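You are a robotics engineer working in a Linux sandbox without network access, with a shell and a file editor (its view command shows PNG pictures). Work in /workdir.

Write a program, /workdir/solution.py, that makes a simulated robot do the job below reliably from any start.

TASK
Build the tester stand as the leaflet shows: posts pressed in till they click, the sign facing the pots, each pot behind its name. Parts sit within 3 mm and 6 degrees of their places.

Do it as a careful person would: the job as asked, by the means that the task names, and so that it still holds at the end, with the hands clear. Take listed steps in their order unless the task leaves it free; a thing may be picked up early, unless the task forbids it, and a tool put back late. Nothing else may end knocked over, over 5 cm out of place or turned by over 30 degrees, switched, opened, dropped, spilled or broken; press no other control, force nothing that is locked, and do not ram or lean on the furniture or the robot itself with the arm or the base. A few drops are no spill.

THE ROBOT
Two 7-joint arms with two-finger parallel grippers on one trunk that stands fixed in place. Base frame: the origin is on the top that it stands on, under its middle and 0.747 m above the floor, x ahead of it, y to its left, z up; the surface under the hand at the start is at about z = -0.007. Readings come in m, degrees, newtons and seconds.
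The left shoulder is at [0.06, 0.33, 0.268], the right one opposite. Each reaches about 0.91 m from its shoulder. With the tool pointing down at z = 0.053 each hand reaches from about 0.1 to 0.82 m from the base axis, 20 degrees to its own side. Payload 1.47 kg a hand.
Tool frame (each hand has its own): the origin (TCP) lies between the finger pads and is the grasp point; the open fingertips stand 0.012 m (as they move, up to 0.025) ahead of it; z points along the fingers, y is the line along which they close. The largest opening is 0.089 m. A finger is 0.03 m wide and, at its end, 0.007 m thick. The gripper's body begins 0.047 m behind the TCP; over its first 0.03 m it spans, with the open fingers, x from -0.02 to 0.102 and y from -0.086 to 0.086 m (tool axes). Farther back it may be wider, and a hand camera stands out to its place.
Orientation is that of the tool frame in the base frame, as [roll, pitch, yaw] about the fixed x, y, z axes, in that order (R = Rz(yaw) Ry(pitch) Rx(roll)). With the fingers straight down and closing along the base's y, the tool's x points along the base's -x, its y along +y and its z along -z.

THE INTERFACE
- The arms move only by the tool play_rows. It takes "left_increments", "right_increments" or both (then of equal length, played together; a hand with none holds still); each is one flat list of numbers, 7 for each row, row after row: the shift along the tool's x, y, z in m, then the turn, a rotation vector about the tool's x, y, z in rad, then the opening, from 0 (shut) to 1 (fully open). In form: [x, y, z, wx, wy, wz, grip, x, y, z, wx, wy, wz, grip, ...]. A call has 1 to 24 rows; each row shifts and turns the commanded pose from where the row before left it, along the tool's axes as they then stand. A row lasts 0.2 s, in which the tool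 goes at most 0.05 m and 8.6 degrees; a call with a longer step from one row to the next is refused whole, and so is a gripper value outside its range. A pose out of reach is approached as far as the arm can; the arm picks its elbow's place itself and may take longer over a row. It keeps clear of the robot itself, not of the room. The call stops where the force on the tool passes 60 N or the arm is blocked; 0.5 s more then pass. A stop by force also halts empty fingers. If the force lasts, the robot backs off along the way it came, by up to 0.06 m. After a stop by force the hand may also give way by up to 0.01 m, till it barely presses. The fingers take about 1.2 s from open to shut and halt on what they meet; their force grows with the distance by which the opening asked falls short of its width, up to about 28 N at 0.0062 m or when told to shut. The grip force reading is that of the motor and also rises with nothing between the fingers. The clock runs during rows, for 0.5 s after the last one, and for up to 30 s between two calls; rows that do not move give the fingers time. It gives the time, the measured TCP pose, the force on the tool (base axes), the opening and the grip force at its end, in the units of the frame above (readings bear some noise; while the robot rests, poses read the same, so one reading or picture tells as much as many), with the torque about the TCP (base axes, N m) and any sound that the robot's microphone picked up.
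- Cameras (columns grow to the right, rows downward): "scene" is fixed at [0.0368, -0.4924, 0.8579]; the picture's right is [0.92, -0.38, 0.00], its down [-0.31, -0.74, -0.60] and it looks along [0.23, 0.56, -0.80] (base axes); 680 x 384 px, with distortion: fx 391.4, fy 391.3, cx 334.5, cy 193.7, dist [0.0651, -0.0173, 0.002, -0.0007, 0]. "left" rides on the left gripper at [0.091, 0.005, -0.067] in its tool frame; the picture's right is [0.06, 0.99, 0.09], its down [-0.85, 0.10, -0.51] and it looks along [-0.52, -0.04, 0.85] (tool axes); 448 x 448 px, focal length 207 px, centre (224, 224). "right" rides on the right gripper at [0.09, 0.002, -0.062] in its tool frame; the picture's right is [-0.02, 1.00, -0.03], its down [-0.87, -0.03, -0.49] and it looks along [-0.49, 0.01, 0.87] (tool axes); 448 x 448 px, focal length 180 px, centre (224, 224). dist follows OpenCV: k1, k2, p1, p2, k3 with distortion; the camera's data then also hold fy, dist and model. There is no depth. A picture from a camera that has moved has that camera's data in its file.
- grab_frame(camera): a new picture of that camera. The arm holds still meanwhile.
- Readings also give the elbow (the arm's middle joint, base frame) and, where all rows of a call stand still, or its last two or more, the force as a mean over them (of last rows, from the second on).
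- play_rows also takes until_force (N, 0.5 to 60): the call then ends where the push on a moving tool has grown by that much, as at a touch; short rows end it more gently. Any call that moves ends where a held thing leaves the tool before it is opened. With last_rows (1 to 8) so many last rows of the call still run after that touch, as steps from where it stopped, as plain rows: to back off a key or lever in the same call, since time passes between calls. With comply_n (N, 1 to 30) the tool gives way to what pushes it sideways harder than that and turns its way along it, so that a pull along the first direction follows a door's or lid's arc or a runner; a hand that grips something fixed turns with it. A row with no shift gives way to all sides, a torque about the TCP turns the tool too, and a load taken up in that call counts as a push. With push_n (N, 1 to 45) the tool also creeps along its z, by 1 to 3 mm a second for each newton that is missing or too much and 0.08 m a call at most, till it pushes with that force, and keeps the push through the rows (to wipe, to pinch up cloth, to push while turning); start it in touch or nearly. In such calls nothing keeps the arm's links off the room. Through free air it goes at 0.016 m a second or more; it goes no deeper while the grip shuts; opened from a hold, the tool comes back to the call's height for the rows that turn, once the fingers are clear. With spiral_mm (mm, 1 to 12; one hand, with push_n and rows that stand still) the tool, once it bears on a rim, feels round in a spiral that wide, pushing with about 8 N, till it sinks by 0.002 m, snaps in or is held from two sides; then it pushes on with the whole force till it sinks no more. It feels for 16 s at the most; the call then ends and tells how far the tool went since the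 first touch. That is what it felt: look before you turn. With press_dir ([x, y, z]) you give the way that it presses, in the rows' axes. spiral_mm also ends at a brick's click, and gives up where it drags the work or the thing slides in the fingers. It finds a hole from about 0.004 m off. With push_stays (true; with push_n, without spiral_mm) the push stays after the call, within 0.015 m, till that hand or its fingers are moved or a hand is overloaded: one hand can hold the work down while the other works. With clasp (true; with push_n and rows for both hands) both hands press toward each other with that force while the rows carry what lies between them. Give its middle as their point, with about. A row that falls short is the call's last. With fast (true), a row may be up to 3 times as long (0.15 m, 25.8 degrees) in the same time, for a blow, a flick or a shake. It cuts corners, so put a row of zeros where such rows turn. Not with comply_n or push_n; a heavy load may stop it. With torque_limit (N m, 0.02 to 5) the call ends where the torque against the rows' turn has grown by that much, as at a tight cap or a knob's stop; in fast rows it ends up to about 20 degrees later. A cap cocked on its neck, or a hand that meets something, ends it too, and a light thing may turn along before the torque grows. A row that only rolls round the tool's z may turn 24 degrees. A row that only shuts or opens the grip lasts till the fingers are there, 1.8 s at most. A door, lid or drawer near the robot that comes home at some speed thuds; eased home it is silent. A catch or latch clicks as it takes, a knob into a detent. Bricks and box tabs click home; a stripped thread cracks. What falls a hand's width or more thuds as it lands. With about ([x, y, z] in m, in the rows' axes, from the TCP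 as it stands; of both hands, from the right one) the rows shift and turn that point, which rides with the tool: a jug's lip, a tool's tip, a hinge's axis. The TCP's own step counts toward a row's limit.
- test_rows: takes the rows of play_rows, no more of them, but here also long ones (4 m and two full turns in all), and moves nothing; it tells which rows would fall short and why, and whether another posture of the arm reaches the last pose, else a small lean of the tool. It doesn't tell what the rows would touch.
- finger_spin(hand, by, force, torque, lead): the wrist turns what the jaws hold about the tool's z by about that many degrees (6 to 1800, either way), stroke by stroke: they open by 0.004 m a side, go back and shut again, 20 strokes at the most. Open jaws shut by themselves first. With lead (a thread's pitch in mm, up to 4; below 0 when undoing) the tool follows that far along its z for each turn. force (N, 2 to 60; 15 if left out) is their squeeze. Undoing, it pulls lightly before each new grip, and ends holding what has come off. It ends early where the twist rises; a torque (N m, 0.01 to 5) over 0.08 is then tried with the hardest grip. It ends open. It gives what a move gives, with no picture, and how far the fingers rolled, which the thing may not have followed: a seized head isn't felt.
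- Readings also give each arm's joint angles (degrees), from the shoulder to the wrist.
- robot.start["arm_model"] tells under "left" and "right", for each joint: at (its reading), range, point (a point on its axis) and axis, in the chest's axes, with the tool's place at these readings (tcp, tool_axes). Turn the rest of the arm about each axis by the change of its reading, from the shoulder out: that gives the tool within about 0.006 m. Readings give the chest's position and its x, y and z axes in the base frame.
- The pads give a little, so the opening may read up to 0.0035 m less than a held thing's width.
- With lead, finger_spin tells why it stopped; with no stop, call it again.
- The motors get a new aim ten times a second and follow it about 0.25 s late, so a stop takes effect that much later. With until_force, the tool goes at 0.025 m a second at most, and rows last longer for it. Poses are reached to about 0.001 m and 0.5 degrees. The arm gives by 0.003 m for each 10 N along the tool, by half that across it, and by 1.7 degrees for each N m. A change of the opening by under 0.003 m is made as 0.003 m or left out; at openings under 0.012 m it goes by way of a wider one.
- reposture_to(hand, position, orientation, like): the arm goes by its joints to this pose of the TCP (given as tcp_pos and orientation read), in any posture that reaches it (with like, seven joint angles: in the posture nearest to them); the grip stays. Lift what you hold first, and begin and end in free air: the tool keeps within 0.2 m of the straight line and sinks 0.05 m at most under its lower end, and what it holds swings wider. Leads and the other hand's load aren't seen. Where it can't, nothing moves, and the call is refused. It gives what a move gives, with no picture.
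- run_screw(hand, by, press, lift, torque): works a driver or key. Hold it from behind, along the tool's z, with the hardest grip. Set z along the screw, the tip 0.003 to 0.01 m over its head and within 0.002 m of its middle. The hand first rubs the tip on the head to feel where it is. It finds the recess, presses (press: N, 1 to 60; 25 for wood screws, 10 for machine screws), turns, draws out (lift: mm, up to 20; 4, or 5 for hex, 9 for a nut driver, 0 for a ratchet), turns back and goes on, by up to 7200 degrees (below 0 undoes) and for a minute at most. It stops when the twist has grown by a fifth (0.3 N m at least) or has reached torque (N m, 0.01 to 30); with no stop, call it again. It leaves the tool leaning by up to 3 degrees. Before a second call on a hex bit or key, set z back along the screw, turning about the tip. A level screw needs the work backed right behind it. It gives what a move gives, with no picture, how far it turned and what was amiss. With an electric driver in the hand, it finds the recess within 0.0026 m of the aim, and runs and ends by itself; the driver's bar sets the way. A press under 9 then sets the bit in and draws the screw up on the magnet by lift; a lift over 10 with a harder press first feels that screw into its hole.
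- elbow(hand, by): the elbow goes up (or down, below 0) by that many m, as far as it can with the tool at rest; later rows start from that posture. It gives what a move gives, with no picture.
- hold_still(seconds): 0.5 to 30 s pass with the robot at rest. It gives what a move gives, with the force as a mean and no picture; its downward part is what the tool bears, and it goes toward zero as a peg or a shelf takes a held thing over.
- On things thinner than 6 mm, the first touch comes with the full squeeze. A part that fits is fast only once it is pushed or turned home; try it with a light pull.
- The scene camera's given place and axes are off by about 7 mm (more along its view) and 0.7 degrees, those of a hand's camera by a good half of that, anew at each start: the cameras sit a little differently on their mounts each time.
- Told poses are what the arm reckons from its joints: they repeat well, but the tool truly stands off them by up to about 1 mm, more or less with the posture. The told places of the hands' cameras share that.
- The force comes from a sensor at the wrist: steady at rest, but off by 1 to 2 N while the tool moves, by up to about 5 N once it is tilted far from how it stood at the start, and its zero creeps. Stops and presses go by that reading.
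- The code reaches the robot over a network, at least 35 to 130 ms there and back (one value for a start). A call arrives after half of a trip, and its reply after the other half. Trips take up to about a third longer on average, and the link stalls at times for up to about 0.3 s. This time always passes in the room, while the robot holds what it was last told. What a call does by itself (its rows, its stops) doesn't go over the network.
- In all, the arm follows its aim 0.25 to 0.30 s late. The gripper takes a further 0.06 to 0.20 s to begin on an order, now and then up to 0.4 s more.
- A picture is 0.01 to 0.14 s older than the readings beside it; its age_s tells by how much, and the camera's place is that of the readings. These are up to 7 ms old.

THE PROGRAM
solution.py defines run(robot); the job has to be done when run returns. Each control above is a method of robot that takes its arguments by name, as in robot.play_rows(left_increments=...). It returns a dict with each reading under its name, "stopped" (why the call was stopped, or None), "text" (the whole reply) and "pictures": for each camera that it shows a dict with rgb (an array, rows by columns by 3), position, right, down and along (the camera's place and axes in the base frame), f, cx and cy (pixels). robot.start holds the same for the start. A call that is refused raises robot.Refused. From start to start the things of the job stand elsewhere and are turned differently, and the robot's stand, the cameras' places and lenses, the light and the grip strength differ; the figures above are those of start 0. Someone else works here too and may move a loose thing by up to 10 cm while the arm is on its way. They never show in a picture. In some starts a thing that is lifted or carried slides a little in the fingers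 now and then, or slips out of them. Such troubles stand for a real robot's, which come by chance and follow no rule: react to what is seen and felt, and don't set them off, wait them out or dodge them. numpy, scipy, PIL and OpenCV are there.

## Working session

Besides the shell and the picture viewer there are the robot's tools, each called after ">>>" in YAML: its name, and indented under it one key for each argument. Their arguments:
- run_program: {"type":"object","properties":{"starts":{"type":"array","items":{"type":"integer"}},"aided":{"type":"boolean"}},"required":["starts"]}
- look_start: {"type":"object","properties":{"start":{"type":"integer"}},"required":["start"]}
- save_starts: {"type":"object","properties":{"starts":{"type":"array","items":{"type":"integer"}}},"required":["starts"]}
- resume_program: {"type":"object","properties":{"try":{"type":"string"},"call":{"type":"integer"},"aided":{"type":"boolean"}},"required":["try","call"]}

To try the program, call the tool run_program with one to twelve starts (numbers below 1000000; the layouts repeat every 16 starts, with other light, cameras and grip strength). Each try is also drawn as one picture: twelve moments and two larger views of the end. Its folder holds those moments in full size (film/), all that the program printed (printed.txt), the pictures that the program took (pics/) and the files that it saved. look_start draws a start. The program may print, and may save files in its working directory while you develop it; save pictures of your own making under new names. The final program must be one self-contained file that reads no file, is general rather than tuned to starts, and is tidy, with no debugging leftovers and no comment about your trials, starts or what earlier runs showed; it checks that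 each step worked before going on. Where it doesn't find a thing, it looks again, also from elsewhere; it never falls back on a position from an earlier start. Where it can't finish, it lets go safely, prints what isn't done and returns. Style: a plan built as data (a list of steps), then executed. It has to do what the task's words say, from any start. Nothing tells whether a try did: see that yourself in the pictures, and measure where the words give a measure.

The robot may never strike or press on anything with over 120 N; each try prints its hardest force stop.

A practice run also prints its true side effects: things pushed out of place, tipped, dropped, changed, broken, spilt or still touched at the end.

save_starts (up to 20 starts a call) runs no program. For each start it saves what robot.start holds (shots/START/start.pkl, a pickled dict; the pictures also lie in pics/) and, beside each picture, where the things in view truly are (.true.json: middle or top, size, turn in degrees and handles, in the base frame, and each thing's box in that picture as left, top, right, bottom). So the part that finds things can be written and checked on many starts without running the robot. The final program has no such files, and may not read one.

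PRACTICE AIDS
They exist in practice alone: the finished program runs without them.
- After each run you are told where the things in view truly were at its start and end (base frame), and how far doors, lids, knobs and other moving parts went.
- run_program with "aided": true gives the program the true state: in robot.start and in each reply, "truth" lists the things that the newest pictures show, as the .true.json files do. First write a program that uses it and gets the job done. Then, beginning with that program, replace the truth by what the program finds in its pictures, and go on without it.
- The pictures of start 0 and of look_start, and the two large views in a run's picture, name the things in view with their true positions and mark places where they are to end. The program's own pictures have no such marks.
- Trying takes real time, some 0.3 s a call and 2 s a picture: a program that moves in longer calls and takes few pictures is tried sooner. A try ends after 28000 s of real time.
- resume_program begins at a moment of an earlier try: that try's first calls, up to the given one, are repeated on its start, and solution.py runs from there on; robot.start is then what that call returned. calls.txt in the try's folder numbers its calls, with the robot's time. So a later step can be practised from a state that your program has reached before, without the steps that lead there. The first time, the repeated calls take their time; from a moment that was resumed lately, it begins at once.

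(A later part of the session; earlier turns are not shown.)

```bash
cd /workdir && cat src/a_geometry.py
```

```text
"""Builds the tester stand: two posts, the top shelf, the sign, the cup and three pots.

Every part is found by fitting its outline to pictures of the hand cameras, which are first
calibrated on the stand's base. PLAN, at the end of the file, lists the steps.
"""
import contextlib
import itertools
from collections import namedtuple
from functools import cached_property

import cv2
import numpy as np
from numpy.linalg import inv, norm
from scipy.optimize import least_squares
from scipy.spatial.transform import Rotation

MM = 1e-3
DEG = np.pi / 180
UP = np.array([0.0, 0.0, 1.0])


# ---------------------------------------------------------------- poses (4 x 4 matrices)

def frame(axes, origin):
    pose = np.eye(4)
    pose[:3, :3], pose[:3, 3] = axes[:3, :3], origin
    return pose


def shift(x, y, z):
    return frame(np.eye(3), (x, y, z))


def twist(x):
    """The pose of a shift x[:3] and a rotation vector x[3:6]."""
    return frame(cv2.Rodrigues(np.asarray(x[3:6], float))[0], x[:3])


def rx(degrees):
    return twist([0, 0, 0, degrees * DEG, 0, 0])


def ry(degrees):
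    return twist([0, 0, 0, 0, degrees * DEG, 0])


def rz(degrees):
    return twist([0, 0, 0, 0, 0, degrees * DEG])


def apply(pose, points):
    """Points carried by a pose, or by each of a stack of poses."""
    moved = np.asarray(points) @ np.swapaxes(pose[..., :3, :3], -1, -2)
    return moved + (pose[:3, 3] if pose.ndim == 2 else pose[:, None, :3, 3])


def place(pose):
    return pose[..., :3, 3]


def raised(pose, height):
    return shift(0, 0, height) @ pose


def unit(vector):
    return vector / (norm(vector, axis=-1, keepdims=True) + 1e-12)


def heading(vector):
    return np.arctan2(vector[1], vector[0]) / DEG


def wrap(degrees):
    return (degrees + 180) % 360 - 180


def angle(a, b):
    return np.arctan2(norm(np.cross(a, b)), np.dot(a, b)) / DEG


def swing(a, b):
    """The rotation vector of the shortest turn from direction a to direction b."""
    return unit(np.cross(a, b)) * angle(a, b) * DEG


def aligned(pose, axis, direction):
    """The pose turned about its origin till the given axis has that direction."""
    return frame(twist([0, 0, 0, *swing(pose[:3, axis], direction)]) @ pose, place(pose))


def grid(*axes):
    return np.stack(np.meshgrid(*axes, indexing="ij"), -1).reshape(-1, len(axes)).astype(float)


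def span(low, high, step):
    return np.linspace(low, high, int(np.ceil((high - low) / step - 1e-6)) + 1)


def spread(turns, origins):
    """The stack of poses with each of the turns at each of the origins."""
    poses = np.tile(np.asarray(turns), (len(origins), 1, 1))
    poses[:, :3, 3] += np.repeat(origins, len(turns), 0)
    return poses


# ---------------------------------------------------------------- shapes
# An edge is a row of six numbers: a point and the direction in which the edge runs there.

def line(a, b, trim=1.5 * MM):
    a, b = np.array(a, float), np.array(b, float)
    length, along = norm(b - a), unit(b - a)
    trim = min(trim, length / 3)
    t = span(trim, length - trim, 2.5 * MM)[:, None]
    return np.c_[a + t * along, 0 * t + along]


def ring(x, y, z, radius):
    a = np.linspace(0, 2 * np.pi, max(16, int(radius * 2.4 / MM)), endpoint=False)
    return np.c_[x + radius * np.cos(a), y + radius * np.sin(a), z + 0 * a, -np.sin(a), np.cos(a), 0 * a]


def rectangle(x, y, z, a, b, trim=1.5 * MM):
    ends = [(x - a, y - b, z), (x + a, y - b, z), (x + a, y + b, z), (x - a, y + b, z)]
    return np.vstack([line(ends[i - 1], ends[i], trim) for i in range(4)])


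def facing(edges, eye):
    """How squarely the outer wall under each edge of a level outline faces the eye."""
    to_eye = unit(eye - edges[:, :3])
    return to_eye[:, 0] * edges[:, 4] - to_eye[:, 1] * edges[:, 3]


def box_corners(boxes):
    return np.vstack([grid(*box.T) for box in boxes])


def box_gaps(boxes, points):
    """The least distance of the points from each box, below 0 where one lies inside."""
    if not len(points):
        return np.ones(len(boxes))
    out = np.maximum(boxes[:, None, 0] - points, points - boxes[:, None, 1])
    return (norm(np.maximum(out, 0), axis=2) + np.minimum(out.max(2), 0)).min(1)


def boxes_hide(boxes, eye, points):
    t = (boxes[:, :, None] - eye) / (points - eye + 1e-12)
    enter, leave = t.min(1).max(2), t.max(1).min(2)
    return ((enter < leave) & (enter < 1) & (enter > 0)).any(0)


Tint = namedtuple("Tint", "hue saturation value")
WOOD = Tint((15, 75), (0.2, 0.9), (0.1, 1))
DARK_BROWN = Tint((-5, 50), (0.25, 1), (0.06, 0.5))
ORANGE_BROWN = Tint((5, 50), (0.42, 1), (0.1, 1))
GREEN = Tint((75, 145), (0.33, 1), (0.08, 1))
PURPLE = Tint((240, 360), (0.13, 1), (0.06, 1))
TEAL = Tint((155, 215), (0.22, 1), (0.08, 1))
GREY = Tint((0, 360), (0, 0.33), (0.05, 0.85))
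PALE = Tint((0, 360), (0, 0.36), (0.2, 1))


class Round:
    """A turned part: cylinders (bottom, top, radius) along z, about its middle."""
    sections = ()
    shows_top = True
    reversible = False
    along_mm = (0,)
    leans = (0, 8, 16, 24)

    def __init__(self, scale, tint):
        self.tint, self.k = tint, scale * MM
        self.cylinders = np.array(self.sections) * scale * MM
        self.half = self.cylinders[-1, 1]
        self.radius = self.cylinders[:, 2].max()
        self.cloud = np.vstack([ring(0, 0, z, r)[::2, :3] for low, high, r in self.cylinders
                                for z in span(low, high, 5 * MM)]
                               + [ring(0, 0, self.half, self.cylinders[-1, 2] * k)[::2, :3] for k in (0.3, 0.65)])
        self.skin = np.array(self.skin_mm) * scale * MM
        self.width = self.width_mm * scale * MM
        self.core = grid([0], [0], np.linspace(-0.6, 0.6, 5) * self.half)
        self.same = np.array([rz(a) for a in range(0, 360, 10)])

    def entries(self, eye, points):
        """For each cylinder, at what share of its way the ray to each point enters it."""
        d, shares = points - eye + 1e-12, []
        a, b = (d[:, :2] ** 2).sum(1), d[:, :2] @ eye[:2]
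        for low, high, radius in self.cylinders + np.array([0.25, -0.25, -0.25]) * MM:
            root = np.sqrt(np.maximum(b * b - a * (eye[:2] @ eye[:2] - radius ** 2), 0))
            caps = (np.array([[low], [high]]) - eye[2]) / d[:, 2]
            enter, leave = np.maximum((-b - root) / a, caps.min(0)), np.minimum((root - b) / a, caps.max(0))
            shares.append(np.where((enter < leave) & (enter > 0), enter, np.inf))
        return np.array(shares)

    def hides(self, eye, points, beyond=1.0):
        return self.entries(eye, points).min(0) < beyond

    def patches(self, eye):
        """The tints that the part shows to the eye, each with points that have it."""
        return [(self.tint, self.skin)]

    def edges(self, eye):
        edges = []
        for low, high, radius in self.cylinders:
            edges += [ring(0, 0, low, radius), ring(0, 0, high, radius)]
            for side in (-1, 1) if norm(eye[:2]) > 1.3 * radius else ():
                a = heading(eye) * DEG + side * np.arccos(radius / norm(eye[:2]))
                x, y = radius * np.cos(a), radius * np.sin(a)
                edges.append(line((x, y, low), (x, y, high)))
        edges = np.vstack(edges)
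        top = self.shows_top & (edges[:, 2] > self.half - 1e-6) & (eye[2] > self.half)
        return edges[top | ~self.hides(eye, edges[:, :3], np.inf)]


class Post(Round):
    sections = ((-35, -24.3, 4.3), (-24.3, 24.3, 10.5), (24.3, 35, 4.3))
    skin_mm = ((0, 0, 0), (0, 0, -17), (0, 0, 17), (0, 0, -8), (0, 0, 8))
    width_mm = 22
    tips_mm = (-6, 1, -13, 8, 13)
    corners_mm = ((19, 0), (13, 0), (6, 0), (-2, 0.3), (-10, 0.6), (-17, 1.2), (24, 1.5), (30, 3))
    shows_top = False
    reversible = True

    def edges(self, eye):
        """The outline, and from close by also the near side of the bevel round the upper end."""
        bevel = ring(0, 0, np.copysign(self.cylinders[1, 1], eye[2]), self.radius - 0.8 * self.k)
        shows = (facing(bevel, eye) > 0.1) & (norm(eye) < 0.14) & (abs(unit(eye)[2]) > 0.4)
        return np.vstack([super().edges(eye), bevel[shows]])


class Cup(Round):
    sections = ((-22.2, -0.3, 17.8), (-0.3, 2.6, 21.2), (2.6, 22.2, 18.9))
    skin_mm = ((0, 0, 12), (11, 0, 12), (-11, 0, 12), (0, 11, 12), (0, -11, 12), (0, 0, -10))
    width_mm = 38.6
    tips_mm = (6, 10)
    corners_mm = ((18, 0), (12, 0.5))


class Pot(Round):
    sections = ((-19.2, 7, 21), (7, 19.5, 21.7))
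    skin_mm = ((18, 0, 14), (-18, 0, 14), (9, 16, 14), (9, -16, 14), (-9, 16, 14), (-9, -16, 14))
    width_mm = 43.2
    tips_mm = (0, 6)
    corners_mm = ((14, 0), (8, 0), (19, 0.5))

    def patches(self, eye):
        """The lid and the jar, except where they are seen at such a slant that they mirror what is around."""
        lid, jar, rise = self.skin, self.skin * (0.6, 0.6, -1), unit(eye)[2]
        return [(self.tint, lid[(self.entries(eye, lid).argmin(0) == 1) & (rise > -0.75)]),
                (PALE, jar[(self.entries(eye, jar).argmin(0) == 0) & (rise < 0.4)])]


class Board:
    """A flat part: boxes about its middle, with holes and prints in its top."""
    tint = WOOD
    boxes_mm = holes_mm = prints_mm = skin_mm = ()
    core = np.zeros((1, 3))
    same = np.eye(4)[None]
    reversible = False
    leans = (0, 8, 16, 24)

    def __init__(self, scale):
        k = self.k = scale * MM
        self.boxes = np.array(self.boxes_mm) * k
        a, b, self.half = self.boxes[0, 1]
        self.width = 2 * b
        self.skin = np.array(self.skin_mm) * k
        self.cloud = np.vstack([grid(*[span(low, high, self.grain) for low, high in box.T]) for box in self.boxes])
        self.outline = rectangle(0, 0, self.half, a, b)
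        self.marks = np.vstack(
            [np.zeros((0, 6))] + [ring(x * k, y * k, self.half, r * k) for x, y, r in self.holes_mm]
            + [rectangle(x * k, y * k, self.half, p * k, q * k, 3 * MM) for x, y, p, q in self.prints_mm])

    def hides(self, eye, points):
        return boxes_hide(self.boxes, eye, points)

    def patches(self, eye):
        return [(self.tint, self.skin)]

    def edges(self, eye):
        wall = facing(self.outline, eye)
        return np.vstack([self.outline[(wall < 0.02) | (wall > 0.2)], self.marks])


class Base(Board):
    """x runs along the row of pots, to the right of someone who reads the names; y away from them."""
    grain = 9 * MM
    boxes_mm = (((-125, -78, -9), (125, 78, 9)),)
    holes_mm = ((-95, 46, 5.2), (95, 46, 5.2))
    recesses_mm = ((-75, -26, 23.4), (0, -26, 23.4), (75, -26, 23.4))
    prints_mm = ((-75, -64, 33.7, 9.8), (0, -64, 33.7, 9.8), (75, -64, 33.7, 9.8))
    skin_mm = grid((-112, -37, 37, 112), (-30, 10), [9])

    def edges(self, eye):
        rims = np.vstack([ring(x, y, self.half, r) for x, y, r in np.array(self.recesses_mm) * self.k])
        return np.vstack([super().edges(eye), rims[facing(rims, eye) > 0]])


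class Shelf(Board):
    grain = 6 * MM
    boxes_mm = (((-115, -26, -6), (115, 26, 6)),)
    holes_mm = ((52, 0, 19), (-95, 0, 5.4), (95, 0, 5.4))
    prints_mm = ((-30, 0, 40.8, 3.3),)
    skin_mm = grid((-100, -60, -20, 20, 85), (-16, 16), [6])
    along_mm = (0, -20, 20, -40, 40, -60, 60, -80, 80)
    tips_mm = (-4.5,)


class Holder(Board):
    """One of the blocks on the tray in which the posts are kept."""
    tint = GREY
    grain = 3 * MM
    boxes_mm = (((-13, -13, -8), (13, 13, 8)),)
    holes_mm = ((0, 0, 5.5),)
    skin_mm = grid((-8, 8), (-8, 8), [8])


class Sign(Board):
    """Stands in its x-z plane, with the tab below and the lettering toward -y."""
    tint = PURPLE
    grain = 6 * MM
    boxes_mm = (((-60, -2.5, -27), (60, 2.5, 39)), ((-40, -2.5, -39), (40, 2.5, -27)))
    skin_mm = grid((0, -48, 48), [0], (10, -12, 29))
    along_mm = (0, -20, 20)
    tips_mm = (6,)
    rim_mm = (((53, 39), (-53, 39)), ((-60, 32), (-60, -27)), ((-60, -27), (-40, -27)),
              ((40, -27), (60, -27)), ((60, -27), (60, 32)))

    def edges(self, eye):
        edges = np.vstack([line((a[0], 0, a[1]), (b[0], 0, b[1])) for a, b in np.array(self.rim_mm) * self.k])
        to_eye = eye - edges[:, :3]
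        rim_in_view = to_eye[:, 0] * edges[:, 5] - to_eye[:, 2] * edges[:, 3] > 0
        near = np.array([0, np.copysign(self.width / 2, eye[1]), 0, 0, 0, 0])
        edges = [edges[rim_in_view] - near, edges[rim_in_view | (abs(eye[1]) > 3 * self.width)] + near]
        for side in (-1, 1):
            corner = np.array([52 * side, 0, 31]) * self.k
            out = side * unit(np.cross((0, 1, 0), eye - corner))
            if out[2] > -0.2:
                edges.append([(*(corner + 8 * self.k * out + (0, y * MM, 0)), 0, 1, 0) for y in span(-1, 1, 0.4)])
        return np.vstack(edges)


class FlatSign(Board):
    """The sign lying on a face, so that it can only be gripped by its edges."""
    grain = 6 * MM
    boxes_mm = (((-60, -39, -2.5), (60, 39, 2.5)),)
    along_mm = (25, -25)
    tips_mm = (-1.8,)
    leans = (0, 8)


class Obstacle:
    """Points to keep off."""

    def __init__(self, cloud):
        self.cloud = cloud

    def hides(self, eye, points):
        return np.zeros(len(points), bool)


def leaflet_points(across, up):
    """Points on the leaflet, which leans back from its foot along x; in shares of its width and height."""
    return apply(rx(-35), grid(across, [0], up) * (0.43, 0, 0.35))


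Thing = namedtuple("Thing", "part pose")


def cloud_of(things):
    return np.vstack([np.zeros((0, 3))] + [apply(pose, part.cloud) for part, pose in things])


FULL_OPENING = 0.0887
FINGER_BOXES = 6


def fingertip(opening):
    """How far the fingertips stand ahead of the TCP: they swing forward as they shut."""
    return np.sqrt(0.055 ** 2 - (opening / 2 - 0.0089) ** 2) - 0.0305


def hand_boxes(opening):
    """The hand as boxes in the tool frame: fingers first, then links, body, camera and wrist."""
    h, t = opening / 2 / MM, fingertip(opening) / MM
    halves = np.array([((-11, h, t - 5), (11, h + 6.5, t)), ((-16, h, t - 41), (16, h + 6.5, t - 3.5)),
                       ((-9, h, t - 41), (9, h + 9.5, t - 9)), ((-16, h, t - 56), (16, h + 16, t - 39)),
                       ((-16, min(h, 20), t - 75), (16, h + 30, t - 54))])
    mirrored = np.sort(halves * (1, -1, 1), axis=1)
    wide = max(56, h + 42)
    body = [((-21, -wide, -100), (21, wide, -47)), ((-60, -56, -150), (40, 56, -77)),
            ((66, -25, -115), (122, 25, -47)), ((20, -15, -135), (100, 15, -85)), ((-50, -50, -290), (50, 50, -150))]
    return np.vstack([np.stack([halves, mirrored], 1).reshape(-1, 2, 3), body]) * MM


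class Hand:
    """A hand as the other one sees it and has to keep clear of it."""

    def __init__(self, opening):
        self.boxes = hand_boxes(opening) + np.array([[-MM], [MM]])
        self.cloud = np.vstack([grid(*[span(low, high, 0.02) for low, high in box.T]) for box in self.boxes])

    def hides(self, eye, points):
        return boxes_hide(self.boxes, eye, points)
```

```bash
cd /workdir && cat src/b_vision.py
```

```text
# ---------------------------------------------------------------- pictures

def sample(image, pixels, how=cv2.INTER_LINEAR):
    where = np.ascontiguousarray(pixels, np.float32).reshape(len(pixels), -1, 2)
    return cv2.remap(image, where, None, how).reshape(pixels.shape[:-1] + image.shape[2:])


class View:
    """A picture of a hand camera; `mount` corrects the camera's told pose."""

    def __init__(self, picture, tool, opening, mount):
        self.image = cv2.GaussianBlur(np.asarray(picture["rgb"], np.float32), (0, 0), 0.7)
        axes = np.c_[picture["right"], picture["down"], picture["along"]]
        self.told = frame(Rotation.from_matrix(axes).as_matrix(), picture["position"])
        self.focal, self.centre = picture["f"], np.array([picture["cx"], picture["cy"]]) - 0.5
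        self.tool, self.opening = tool, opening
        self.masks, self.screens = {}, []
        self.remount(mount)

    def remount(self, mount):
        self.camera = self.told @ mount
        self.inverse, self.eye = inv(self.camera), place(self.camera)
        free = np.zeros(self.image.shape[:2], np.uint8)
        free[3:-3, 3:-3] = 1
        self.inside = free > 0
        self.hand = hand_boxes(self.opening)[:11]
        for box in self.hand + np.array([[-MM], [MM]]):
            outline = np.clip(self.pixels(apply(self.tool, box_corners([box]))), -3000, 3000)
            cv2.fillConvexPoly(free, cv2.convexHull(outline.round().astype(np.int32)), 0)
        self.free = free > 0

    def lens(self, points):
        return self.focal * points[..., :2] / np.maximum(points[..., 2:], MM) + self.centre

    def pixels(self, points):
        return self.lens(apply(self.inverse, points))

    def on_level(self, pixels, z):
        """Where the rays through the pixels meet the height z."""
        rays = np.c_[(pixels - self.centre) / self.focal, np.ones(len(pixels))] @ self.camera[:3, :3].T
        return self.eye + rays * (z - self.eye[2]) / np.minimum(rays[:, 2:], -1e-3)

    def index(self, pixels):
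        rows, columns = self.free.shape
        return (np.clip(pixels[..., 1] + 0.5, 0, rows - 1).astype(int),
                np.clip(pixels[..., 0] + 0.5, 0, columns - 1).astype(int))

    @cached_property
    def hsv(self):
        hsv = cv2.cvtColor(self.image / 255, cv2.COLOR_RGB2HSV)
        hsv[..., 0] = (hsv[..., 0] + 25) % 360 - 25
        return hsv

    def mask(self, tint):
        if tint not in self.masks:
            low, high = np.array(tint).T
            mask = cv2.medianBlur(((self.hsv - low) % 360 <= high - low + 1e-3).all(2).astype(np.uint8), 3)
            self.masks[tint] = cv2.morphologyEx(mask, cv2.MORPH_CLOSE, np.ones((5, 5))) > 0
        return self.masks[tint]

    def tinted(self, tint, points, others):
        """For those of the points that are in sight: whether the picture has the tint there."""
        at = self.index(self.pixels(points))
        return self.mask(tint)[at][self.free[at] & self.sees(points, others)]

    @cached_property
    def contrast(self):
        """How much each pixel stands out from its wider surroundings."""
        around = cv2.medianBlur(self.image.astype(np.uint8), 61)
        return norm(self.image - around, axis=2) / (20 + around.mean(2))

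    @cached_property
    def edge_distance(self):
        """For each of eight directions, each pixel's distance from an edge that runs across it."""
        image = cv2.GaussianBlur(self.image, (0, 0), 0.6)
        gx, gy = cv2.Sobel(image, -1, 1, 0) / 8, cv2.Sobel(image, -1, 0, 1) / 8
        xx, xy, yy = (gx * gx).sum(2), (gx * gy).sum(2), (gy * gy).sum(2)
        turn = 0.5 * np.arctan2(2 * xy, xx - yy)
        steep = 1000 * np.sqrt(xx + yy) / (20 + image.mean(2))
        edges = cv2.Canny((steep * np.cos(turn)).astype(np.int16), (steep * np.sin(turn)).astype(np.int16),
                          28, 55, L2gradient=True) > 0
        return np.stack([cv2.distanceTransform((~edges | (abs(np.sin(turn - k * np.pi / 8)) > 0.38)).astype(np.uint8),
                                               cv2.DIST_L2, 3) for k in range(8)])

    def nearness(self, poses, edges, tolerance, before_hand=False):
        """For each pose, how near the edges come to edges of the picture (0 to 1)."""
        scores = [np.zeros(0)]
        for start in range(0, len(poses), 2000):
            stack = self.inverse @ poses[start:start + 2000]
            pixels = self.lens(apply(stack, edges[:, :3]))
            along = self.lens(apply(stack, edges[:, :3] + 1e-4 * edges[:, 3:])) - pixels
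            k = np.round(np.arctan2(along[..., 0], -along[..., 1]) * 8 / np.pi).astype(int) % 8
            at = self.index(pixels)
            near = 1 / (1 + (self.edge_distance[(k, *at)] / tolerance) ** 2)
            scores.append(np.where((self.inside if before_hand else self.free)[at], near, 0.35).mean(1))
        return np.concatenate(scores)

    def sees(self, points, others=()):
        """Which points are in the picture, behind neither the hand nor the other things."""
        back = inv(self.tool)
        seen = self.inside[self.index(self.pixels(points))]
        seen &= ~boxes_hide(self.hand, apply(back, self.eye), apply(back, points + MM * unit(self.eye - points)))
        for part, pose in (*others, *self.screens):
            back = inv(pose)
            seen &= ~part.hides(apply(back, self.eye), apply(back, points + 4 * MM * unit(self.eye - points)))
        return seen

    def match(self, pose, edges, reach):
        """For each edge: the likeliest edge of the picture within reach pixels across it."""
        pixels = self.pixels(apply(pose, edges[:, :3]))
        along = unit(self.pixels(apply(pose, edges[:, :3] + 1e-4 * edges[:, 3:])) - pixels)
        across = np.c_[-along[:, 1], along[:, 0]]
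        steps = np.arange(-reach - 1, reach + 1.01, 0.5)
        where = pixels[:, None] + across[:, None] * steps[:, None]
        strips = [sample(self.image, where + along[:, None] * k) for k in (-1, 0, 1)]
        colours = sum(strips) / 3
        light = 20 + colours.mean((1, 2))[:, None]
        steep = norm(colours[:, 2:] - colours[:, :-2], axis=2) / light
        askew = norm(strips[2] - strips[0], axis=2)[:, 2:-2] / (2 * light)
        middle, steps = steep[:, 1:-1], steps[2:-2]
        peak = (middle >= steep[:, 2:]) & (middle > steep[:, :-2]) & self.inside[self.index(where[:, 2:-2])]
        rows, best = np.arange(len(edges)), np.argmax(np.sqrt(middle) * peak * np.exp(-0.5 * (steps / reach) ** 2), 1)
        a, b, c = (steep[rows, best + k] for k in range(3))
        offset = steps[best] + 0.5 * np.clip(0.5 * (a - c) / np.minimum(a - 2 * b + c, -1e-9), -1, 1)
        square = np.clip(2 - askew[rows, best] / (0.3 * b + 1e-9), 0, 1)
        weight = np.clip((b - 0.02) / 0.05, 0, 1) * peak[rows, best] * square
        return Match(edges[:, :3], pixels + across * offset[:, None], across, offset, weight)


Match = namedtuple("Match", "points pixels across offset weight")
Found = namedtuple("Found", "score pose")
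LIKELY, FAIR, CREDIBLE, SURE = 0.48, 0.58, 0.65, 0.75


# ---------------------------------------------------------------- fitting a part to pictures

def edges_in_view(part, pose, view, others):
    edges = part.edges(apply(inv(pose), view.eye))
    seen = view.sees(apply(pose, edges[:, :3]), others)
    return edges[seen], seen.mean()


def fit(part, pose, views, leeway, others=(), reaches=(5, 4, 3, 2, 2), axes=None):
    """Draws a pose onto the pictures' edges.

    leeway holds how far it may be off in each of six ways (mm, degrees), about the part's middle
    and along the given axes, else along those of the room.
    """
    pivot = frame(np.eye(3) if axes is None else axes, place(pose))
    rest, x = inv(pivot) @ pose, np.zeros(6)
    stiffness = (np.array(leeway) * np.repeat([MM, DEG], 3)) ** -2.0
    for reach in reaches:
        pose = pivot @ twist(x) @ rest
        seen = [(view, edges_in_view(part, pose, view, others)[0]) for view in views]
        matches = [(view, view.match(pose, edges, reach)) for view, edges in seen if len(edges) > 5]
        if not matches:
            break

        def misses(x):
            moved = pivot @ twist(x) @ rest
            return np.concatenate([((view.pixels(apply(moved, m.points)) - m.pixels) * m.across).sum(1)
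                                   for view, m in matches])

        miss = misses(x)
        slope = np.stack([(misses(x + 1e-5 * e) - miss) / 1e-5 for e in np.eye(6)], 1)
        for _ in range(3):
            weight = np.concatenate([m.weight for _, m in matches]) / (1 + (2 * miss / reach) ** 2) ** 2
            step = np.linalg.solve(slope.T @ (slope * weight[:, None]) + np.diag(stiffness),
                                   slope.T @ (weight * miss) + stiffness * x)
            x, miss = x - step, miss - slope @ step
    return pivot @ twist(x) @ rest


def agreement(part, pose, view, others=(), within=1.1, by_colour=True):
    """How well a picture bears a pose out (0 to 1), and what share of the part it shows.

    Colour is no guide close to the fingers, where the glossy parts are seen at a slant.
    """
    edges, share = edges_in_view(part, pose, view, others)
    if len(edges) < 10:
        return 0.0, 0.0
    match = view.match(pose, edges, 2)
    score = np.mean(match.weight * (abs(match.offset) < within))
    for tint, points in part.patches(apply(inv(pose), view.eye)) if by_colour else ():
        right = view.tinted(tint, apply(pose, points), others)
        score *= min(1, (right.sum() + 0.5) / (len(right) + 0.5) / 0.7)
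    return float(score), share


def judge(part, pose, views, others=(), by_colour=True):
    """The agreement over several pictures; a part that few of them show counts less."""
    scores, shares = np.array([agreement(part, pose, view, others, by_colour=by_colour) for view in views]).T
    return Found(float(scores @ shares / max(shares.sum(), 0.6 * min(len(views), 2))), pose)


def nearness(part, poses, view, tolerance=2.5, count=50):
    """View.nearness for a part, whose outline depends on the side that it is seen from."""
    eyes = ((view.eye - place(poses))[:, None] @ poses[:, :3, :3])[:, 0]
    if isinstance(part, Round):
        spins = np.tile(np.eye(4), (len(poses), 1, 1))
        x, y = unit(eyes[:, :2] + 1e-9).T
        spins[:, 0, 0], spins[:, 0, 1], spins[:, 1, 0], spins[:, 1, 1] = x, -y, y, x
        poses, eyes = poses @ spins, np.c_[norm(eyes[:, :2], axis=1), 0 * x, eyes[:, 2]]
        sides = np.round(np.arctan2(eyes[:, 2], eyes[:, 0]) / (10 * DEG))
    else:
        sides = (eyes > 0) @ (1, 2, 4)
    scores = np.zeros(len(poses))
    for side in np.unique(sides):
        edges = part.edges(eyes[sides == side].mean(0))
        scores[sides == side] = view.nearness(poses[sides == side], edges[::max(1, len(edges) // count)], tolerance)
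    return scores


def peaks(poses, scores, count, apart):
    """The best poses, no two of them closer together than apart."""
    best = []
    while len(best) < count and len(poses):
        best.append(poses[scores.argmax()].copy())
        far = norm(place(poses) - place(best[-1]), axis=1) > apart
        poses, scores = poses[far], scores[far]
    return best


def coloured(tint, points, views):
    """For each row of points: in how many pictures they show, and what share has the tint there."""
    shown = right = 0
    for view in views:
        at = view.index(view.pixels(points))
        shown, right = shown + view.free[at].mean(1), right + (view.free[at] & view.mask(tint)[at]).mean(1)
    return shown, right / np.maximum(shown, 1e-6)


def resting_ways(part):
    """The ways in which a part may rest: its turns, and the height of its middle over its foot."""
    if isinstance(part, Round):
        lying = [rz(a) @ ry(90) for a in range(0, 180 if part.reversible else 360, 12)]
        ways = [([np.eye(4)], part.half), (lying, part.radius)]
        leaning = [[rz(a) @ ry(tilt) for a in range(0, 360, 15)] for tilt in (36, 65)]
        return ways if part.reversible else ways + [(turns, part.half) for turns in (*leaning, [rx(180)])]
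    if isinstance(part, Sign):
        return [([rz(a) for a in range(0, 180, 4)], part.half),
                ([rz(a) @ rx(90) for a in range(0, 360, 5)], part.width / 2)]
    return [([rz(a) for a in range(0, 90, 10)], part.half)]


def over(spots, level, heights_mm):
    """Points over each of the spots, at each of the heights above a level."""
    return np.vstack([np.c_[spots, np.full(len(spots), level + k * MM)] for k in heights_mm])


def guesses_by_tint(part, views, spots, table):
    """Likely poses over the spots, for each way of resting in turn."""
    for turns, height in resting_ways(part):
        tint, skin = next(patch for patch in part.patches(turns[0][2, :3]) if len(patch[1]))
        turns = [shift(*apply(turn, skin.mean(0)) * (-1, -1, 0)) @ turn for turn in turns]
        origins = over(spots, table + height, (3, 10, 18))
        around = apply(turns[0], skin) if len(turns) == 1 else grid((-4, 0, 4), (-4, 0, 4), [0]) * MM
        shown, share = coloured(tint, origins[:, None] + around, views)
        origins = origins[(shown > 1.2) & (share > 0.15)]
        contrast = np.sort([view.contrast[view.index(view.pixels(origins))] for view in views], axis=0)[:2].sum(0)
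        poses = spread(turns, origins[np.argsort(-contrast)[:200000 // len(turns)]])
        poses = np.vstack([some[coloured(tint, apply(some, skin), views)[1] > 0.65]
                           for some in np.array_split(poses, 20)])
        if len(poses):
            yield peaks(poses, sum(nearness(part, poses, view, count=30) for view in views), 10, 8 * MM)


def shelf_guesses(part, views, spots, table):
    """Likely poses of the shelf: laid every way round the circles that may be its big hole."""
    x, _, radius = np.array(part.holes_mm[0]) * part.k
    turns = [rz(a) @ ry(b) @ shift(-x, 0, -part.half) for a in range(0, 360, 2) for b in (-7, 0, 7)]
    circles = spread([np.eye(4)], over(spots, table, (15, 23, 31, 39)))
    scores = sum(view.nearness(circles, ring(0, 0, 0, radius)[::3], 2.5) for view in views)
    poses = spread(turns, place(np.array(peaks(circles, scores, 24, 7 * MM))))
    yield peaks(poses, sum(nearness(part, poses, view, 3, 80) for view in views), 5, 6 * MM)


def overlap(a, b):
    """Whether two things take up much the same room."""
    apart = norm(apply(a.pose, a.part.core)[:, None] - apply(b.pose, b.part.core), axis=2).min()
    return apart < max(0.35 * (a.part.width + b.part.width), 0.012)


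def settle(part, pose, views, others, reaches=(6, 4, 3)):
    """Fits a resting part: level if the pictures allow, since most things rest so, else tilted."""
    axis = np.argmax(abs(pose[2, :3]))
    level = aligned(pose, axis, UP * np.sign(pose[2, axis]))
    level = fit(part, level, views, (8, 8, 8, 0.01, 0.01, 8), others, reaches + (2,))
    tilted = fit(part, pose, views, (8, 8, 8, 4, 4, 8), others, reaches + (3, 2, 2))
    if angle(tilted[:3, axis], level[:3, axis]) > 5:
        tilted = fit(part, tilted, views, (8, 8, 8, 8, 8, 8), others, (5, 4, 3, 2, 2))
    level, tilted = judge(part, level, views, others), judge(part, tilted, views, others)
    return tilted if tilted.score > level.score + (0.08 if isinstance(part, Round) and axis == 2 else 0.03) else level


def search(part, views, spots, table, others=(), wanted=1):
    """The poses in which the pictures show the part over any of the spots, best first."""
    taken = [thing for thing in others if isinstance(thing.part, Holder if isinstance(part, Holder) else Round)]
    if isinstance(part, Round):
        for thing in taken:
            spots = spots[norm(spots - place(thing.pose)[:2], axis=1) > thing.part.radius]
    found = []
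    for guesses in (shelf_guesses if isinstance(part, Shelf) else guesses_by_tint)(part, views, spots, table):
        found += [settle(part, pose, views, others) for pose in guesses]
        found = sorted((f for f in found if f.score > LIKELY and f.pose[2, 3] > table),
                       key=lambda f: 0.1 * (f.pose[2, 2] < -0.5) - f.score)
        found = [f for i, f in enumerate(found) if not any(
            overlap(thing, Thing(part, f.pose)) for thing in taken + [Thing(part, g.pose) for g in found[:i]])]
        if sum(f.score > SURE for f in found) >= wanted:
            break
    return found


def centred(part, held):
    """A part's pose in the tool frame, once the flat pads have squared it up between them."""
    if isinstance(part, Round):
        turn = swing(held[:3, 2], held[:3, 2] * (1, 0, 1))
    else:
        turn = swing(held[:3, 1], held[:3, 1] * (0, 1, 0))
    held = frame(twist([0, 0, 0, *turn]) @ held, place(held))
    return shift(0, -held[1, 3], 0) @ held


def support(part, tool, held, views):
    """How well pictures bear out a held part's pose; an edge counts as far as a slide would move it."""
    pose, right, total = tool @ held, 0, 3
    for view in views:
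        edges = edges_in_view(part, pose, view, ())[0]
        if len(edges) > 5:
            match, points = view.match(pose, edges, 2), apply(pose, edges[:, :3])
            moves = [view.pixels(points + MM * tool[:3, axis]) - view.pixels(points) for axis in (0, 2)]
            weight = np.minimum(1, sum((move * match.across).sum(1) ** 2 for move in moves))
            right, total = right + weight @ (match.weight * (abs(match.offset) < 1.1)), total + weight.sum()
    return right / total


def fit_held(part, tool, held, views, leeway):
    """Fits a held part, which can only slide and turn along the pads; gives its pose in the tool frame."""
    pose = fit(part, tool @ held, views, (leeway, 0.3, leeway, 0.2, 1.5 * leeway, 0.2), (), (3, 3, 2, 2), tool)
    held = inv(tool) @ pose
    return Found(support(part, tool, held, views), held)


def find_held(part, tool, held, views):
    """Like fit_held, for a part that may have slid far."""
    pad, steps = shift(0, 0, 0.01), span(-16, 16, 1.6) * MM
    slides = spread([pad @ ry(a) @ inv(pad) for a in range(-24, 25, 3)], grid(steps, [0], steps))
    scores = -2 * norm(place(slides), axis=1) - 0.1 * abs(slides[:, 0, 2])
    for view in views:
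        edges = edges_in_view(part, tool @ held, view, ())[0]
        if len(edges) > 10:
            scores += view.nearness(tool @ slides @ held, edges[::1 + len(edges) // 120], 2.5, True)
    finds = [fit_held(part, tool, pose, views, 2) for pose in [held, *peaks(slides @ held, scores, 6, 3 * MM)]]
    return max(finds, key=lambda f: f.score - min(0.06, 0.008 * distance(f.pose, held).sum()))


def find_leaflet(views, table):
    """The leaflet: where the pictures are whiter inside its outline than outside."""
    poses = spread([rz(a) for a in range(-110, -69, 4)], grid(span(0.3, 0.6, 0.01), span(-0.3, 0.5, 0.02), [table]))
    foot = [leaflet_points(span(-0.45, 0.45, 0.06), [up]) for up in (0.03, -0.03)]
    sides = [leaflet_points((-out, out), span(0.05, 0.4, 0.05)) for out in (0.45, 0.55)]
    score = 0
    for view, (inner, outer) in itertools.product(views, (foot, sides)):
        inner, outer = (view.index(view.pixels(apply(poses, points))) for points in (inner, outer))
        white = view.image.min(2)
        score = score + (np.minimum(white[inner] - white[outer], 100) * view.free[inner] * view.free[outer]).mean(1)
    sheet = leaflet_points(span(-0.6, 0.6, 0.04), span(0, 1, 0.04)) - (0, 0.01, 0)
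    return Thing(Obstacle(sheet), poses[score.argmax()])


def find_rim(views, middle, level):
    """The rim of the small parts' tray: the outline of what all pictures show in its colour."""
    spots = grid(*[span(-0.2, 0.2, 2 * MM)] * 2, [level]) + (*middle[:2], 0)
    shown, share = coloured(TEAL, spots[:, None], views)
    inside = cv2.morphologyEx(((shown > 1) & (share > 0.9)).astype(np.uint8).reshape(201, 201),
                              cv2.MORPH_OPEN, np.ones((3, 3))).ravel() > 0
    if inside.sum() < 1000:
        return Thing(Obstacle(np.zeros((0, 3))), np.eye(4))
    (x, y), (a, b), turn = cv2.minAreaRect((spots[inside, :2] / MM).astype(np.float32))
    rim = np.vstack([rectangle(0, 0, 0, (a / 2 - inset) * MM, (b / 2 - inset) * MM) for inset in (0, 3)])
    return Thing(Obstacle(rim[:, :3]), shift(x * MM, y * MM, level) @ rz(turn))


# ---------------------------------------------------------------- the base and the cameras

def find_base(view, base, level, sizes):
    """The base in one picture, sought from its green name. Its distance goes with its size."""
    _, labels, stats, _ = cv2.connectedComponentsWithStats(view.mask(GREEN).astype(np.uint8))
    poses = []
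    for label in 1 + np.argsort(-stats[1:, cv2.CC_STAT_AREA])[:5]:
        points = view.on_level(np.argwhere(labels == label)[:, ::-1], level)
        (x, y), (a, b), turn = cv2.minAreaRect((points[:, :2] / MM).astype(np.float32))
        if 45 < max(a, b) < 95 and 10 < min(a, b) < 32:
            turns = [rz(turn + 90 * (a < b) + flip + more) @ shift(-p * base.k, -q * base.k, -base.half)
                     for flip in (0, 180) for more in range(-8, 9) for p, q, _, _ in base.prints_mm]
            poses.append(spread(turns, view.eye + (np.array([x * MM, y * MM, level]) - view.eye) / sizes[:, None]))
    if not poses:
        return Found(0.0, None)
    poses = np.vstack(poses)
    found = []
    for pose in peaks(poses, nearness(base, poses, view, 3, 150), 3, 4 * MM):
        pose = fit(base, pose, [view], (20, 20, 20, 0.1, 0.1, 3), reaches=(8, 6, 5, 4))
        pose = fit(base, pose, [view], (20, 20, 20, 2, 2, 2), reaches=(4, 3, 2, 2))
        found.append(judge(base, pose, [view]))
    return max(found, key=lambda f: f.score)


Calibration = namedtuple("Calibration", "mount pose scale misfit")


def solve_mount(sightings, scale=None):
    """A camera's mount, the base's pose and (unless given) the kit's scale, from pictures of the base."""
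    views = [view for view, _ in sightings]
    points = [edges_in_view(Base(1), pose, view, ())[0][:, :3] for view, pose in sightings]
    pixels = [view.pixels(apply(pose, p)) for (view, pose), p in zip(sightings, points)]

    def misses(x):
        stand = shift(*x[6:9]) @ rz(x[9])
        return np.concatenate([(view.lens(apply(inv(view.told @ twist(x)) @ stand, p * (scale or x[10]))) - q).ravel()
                               for view, p, q in zip(views, points, pixels)])

    pose = sightings[0][1]
    result = least_squares(misses, np.r_[np.zeros(6), place(pose), heading(pose[:3, 0]), 1], method="lm")
    x = result.x
    return Calibration(twist(x), shift(*x[6:9]) @ rz(x[9]), scale or x[10], np.sqrt(np.mean(result.fun ** 2)))


def refit_sightings(sightings):
    """Each picture's own pose of the base, begun from where the clearest pictures agree on it."""
    mount, stand, scale, _ = solve_mount([(view, found.pose) for view, found in sightings if found.score > 0.9])
    for view, _ in sightings:
        seen = inv(view.told @ mount) @ stand
        found = judge(Base(1), fit(Base(1), view.told @ frame(seen, place(seen) / scale), [view],
                                   (20, 20, 20, 2, 2, 2), reaches=(3, 2, 2)), [view])
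        if found.score > SURE:
            yield view, found.pose
```

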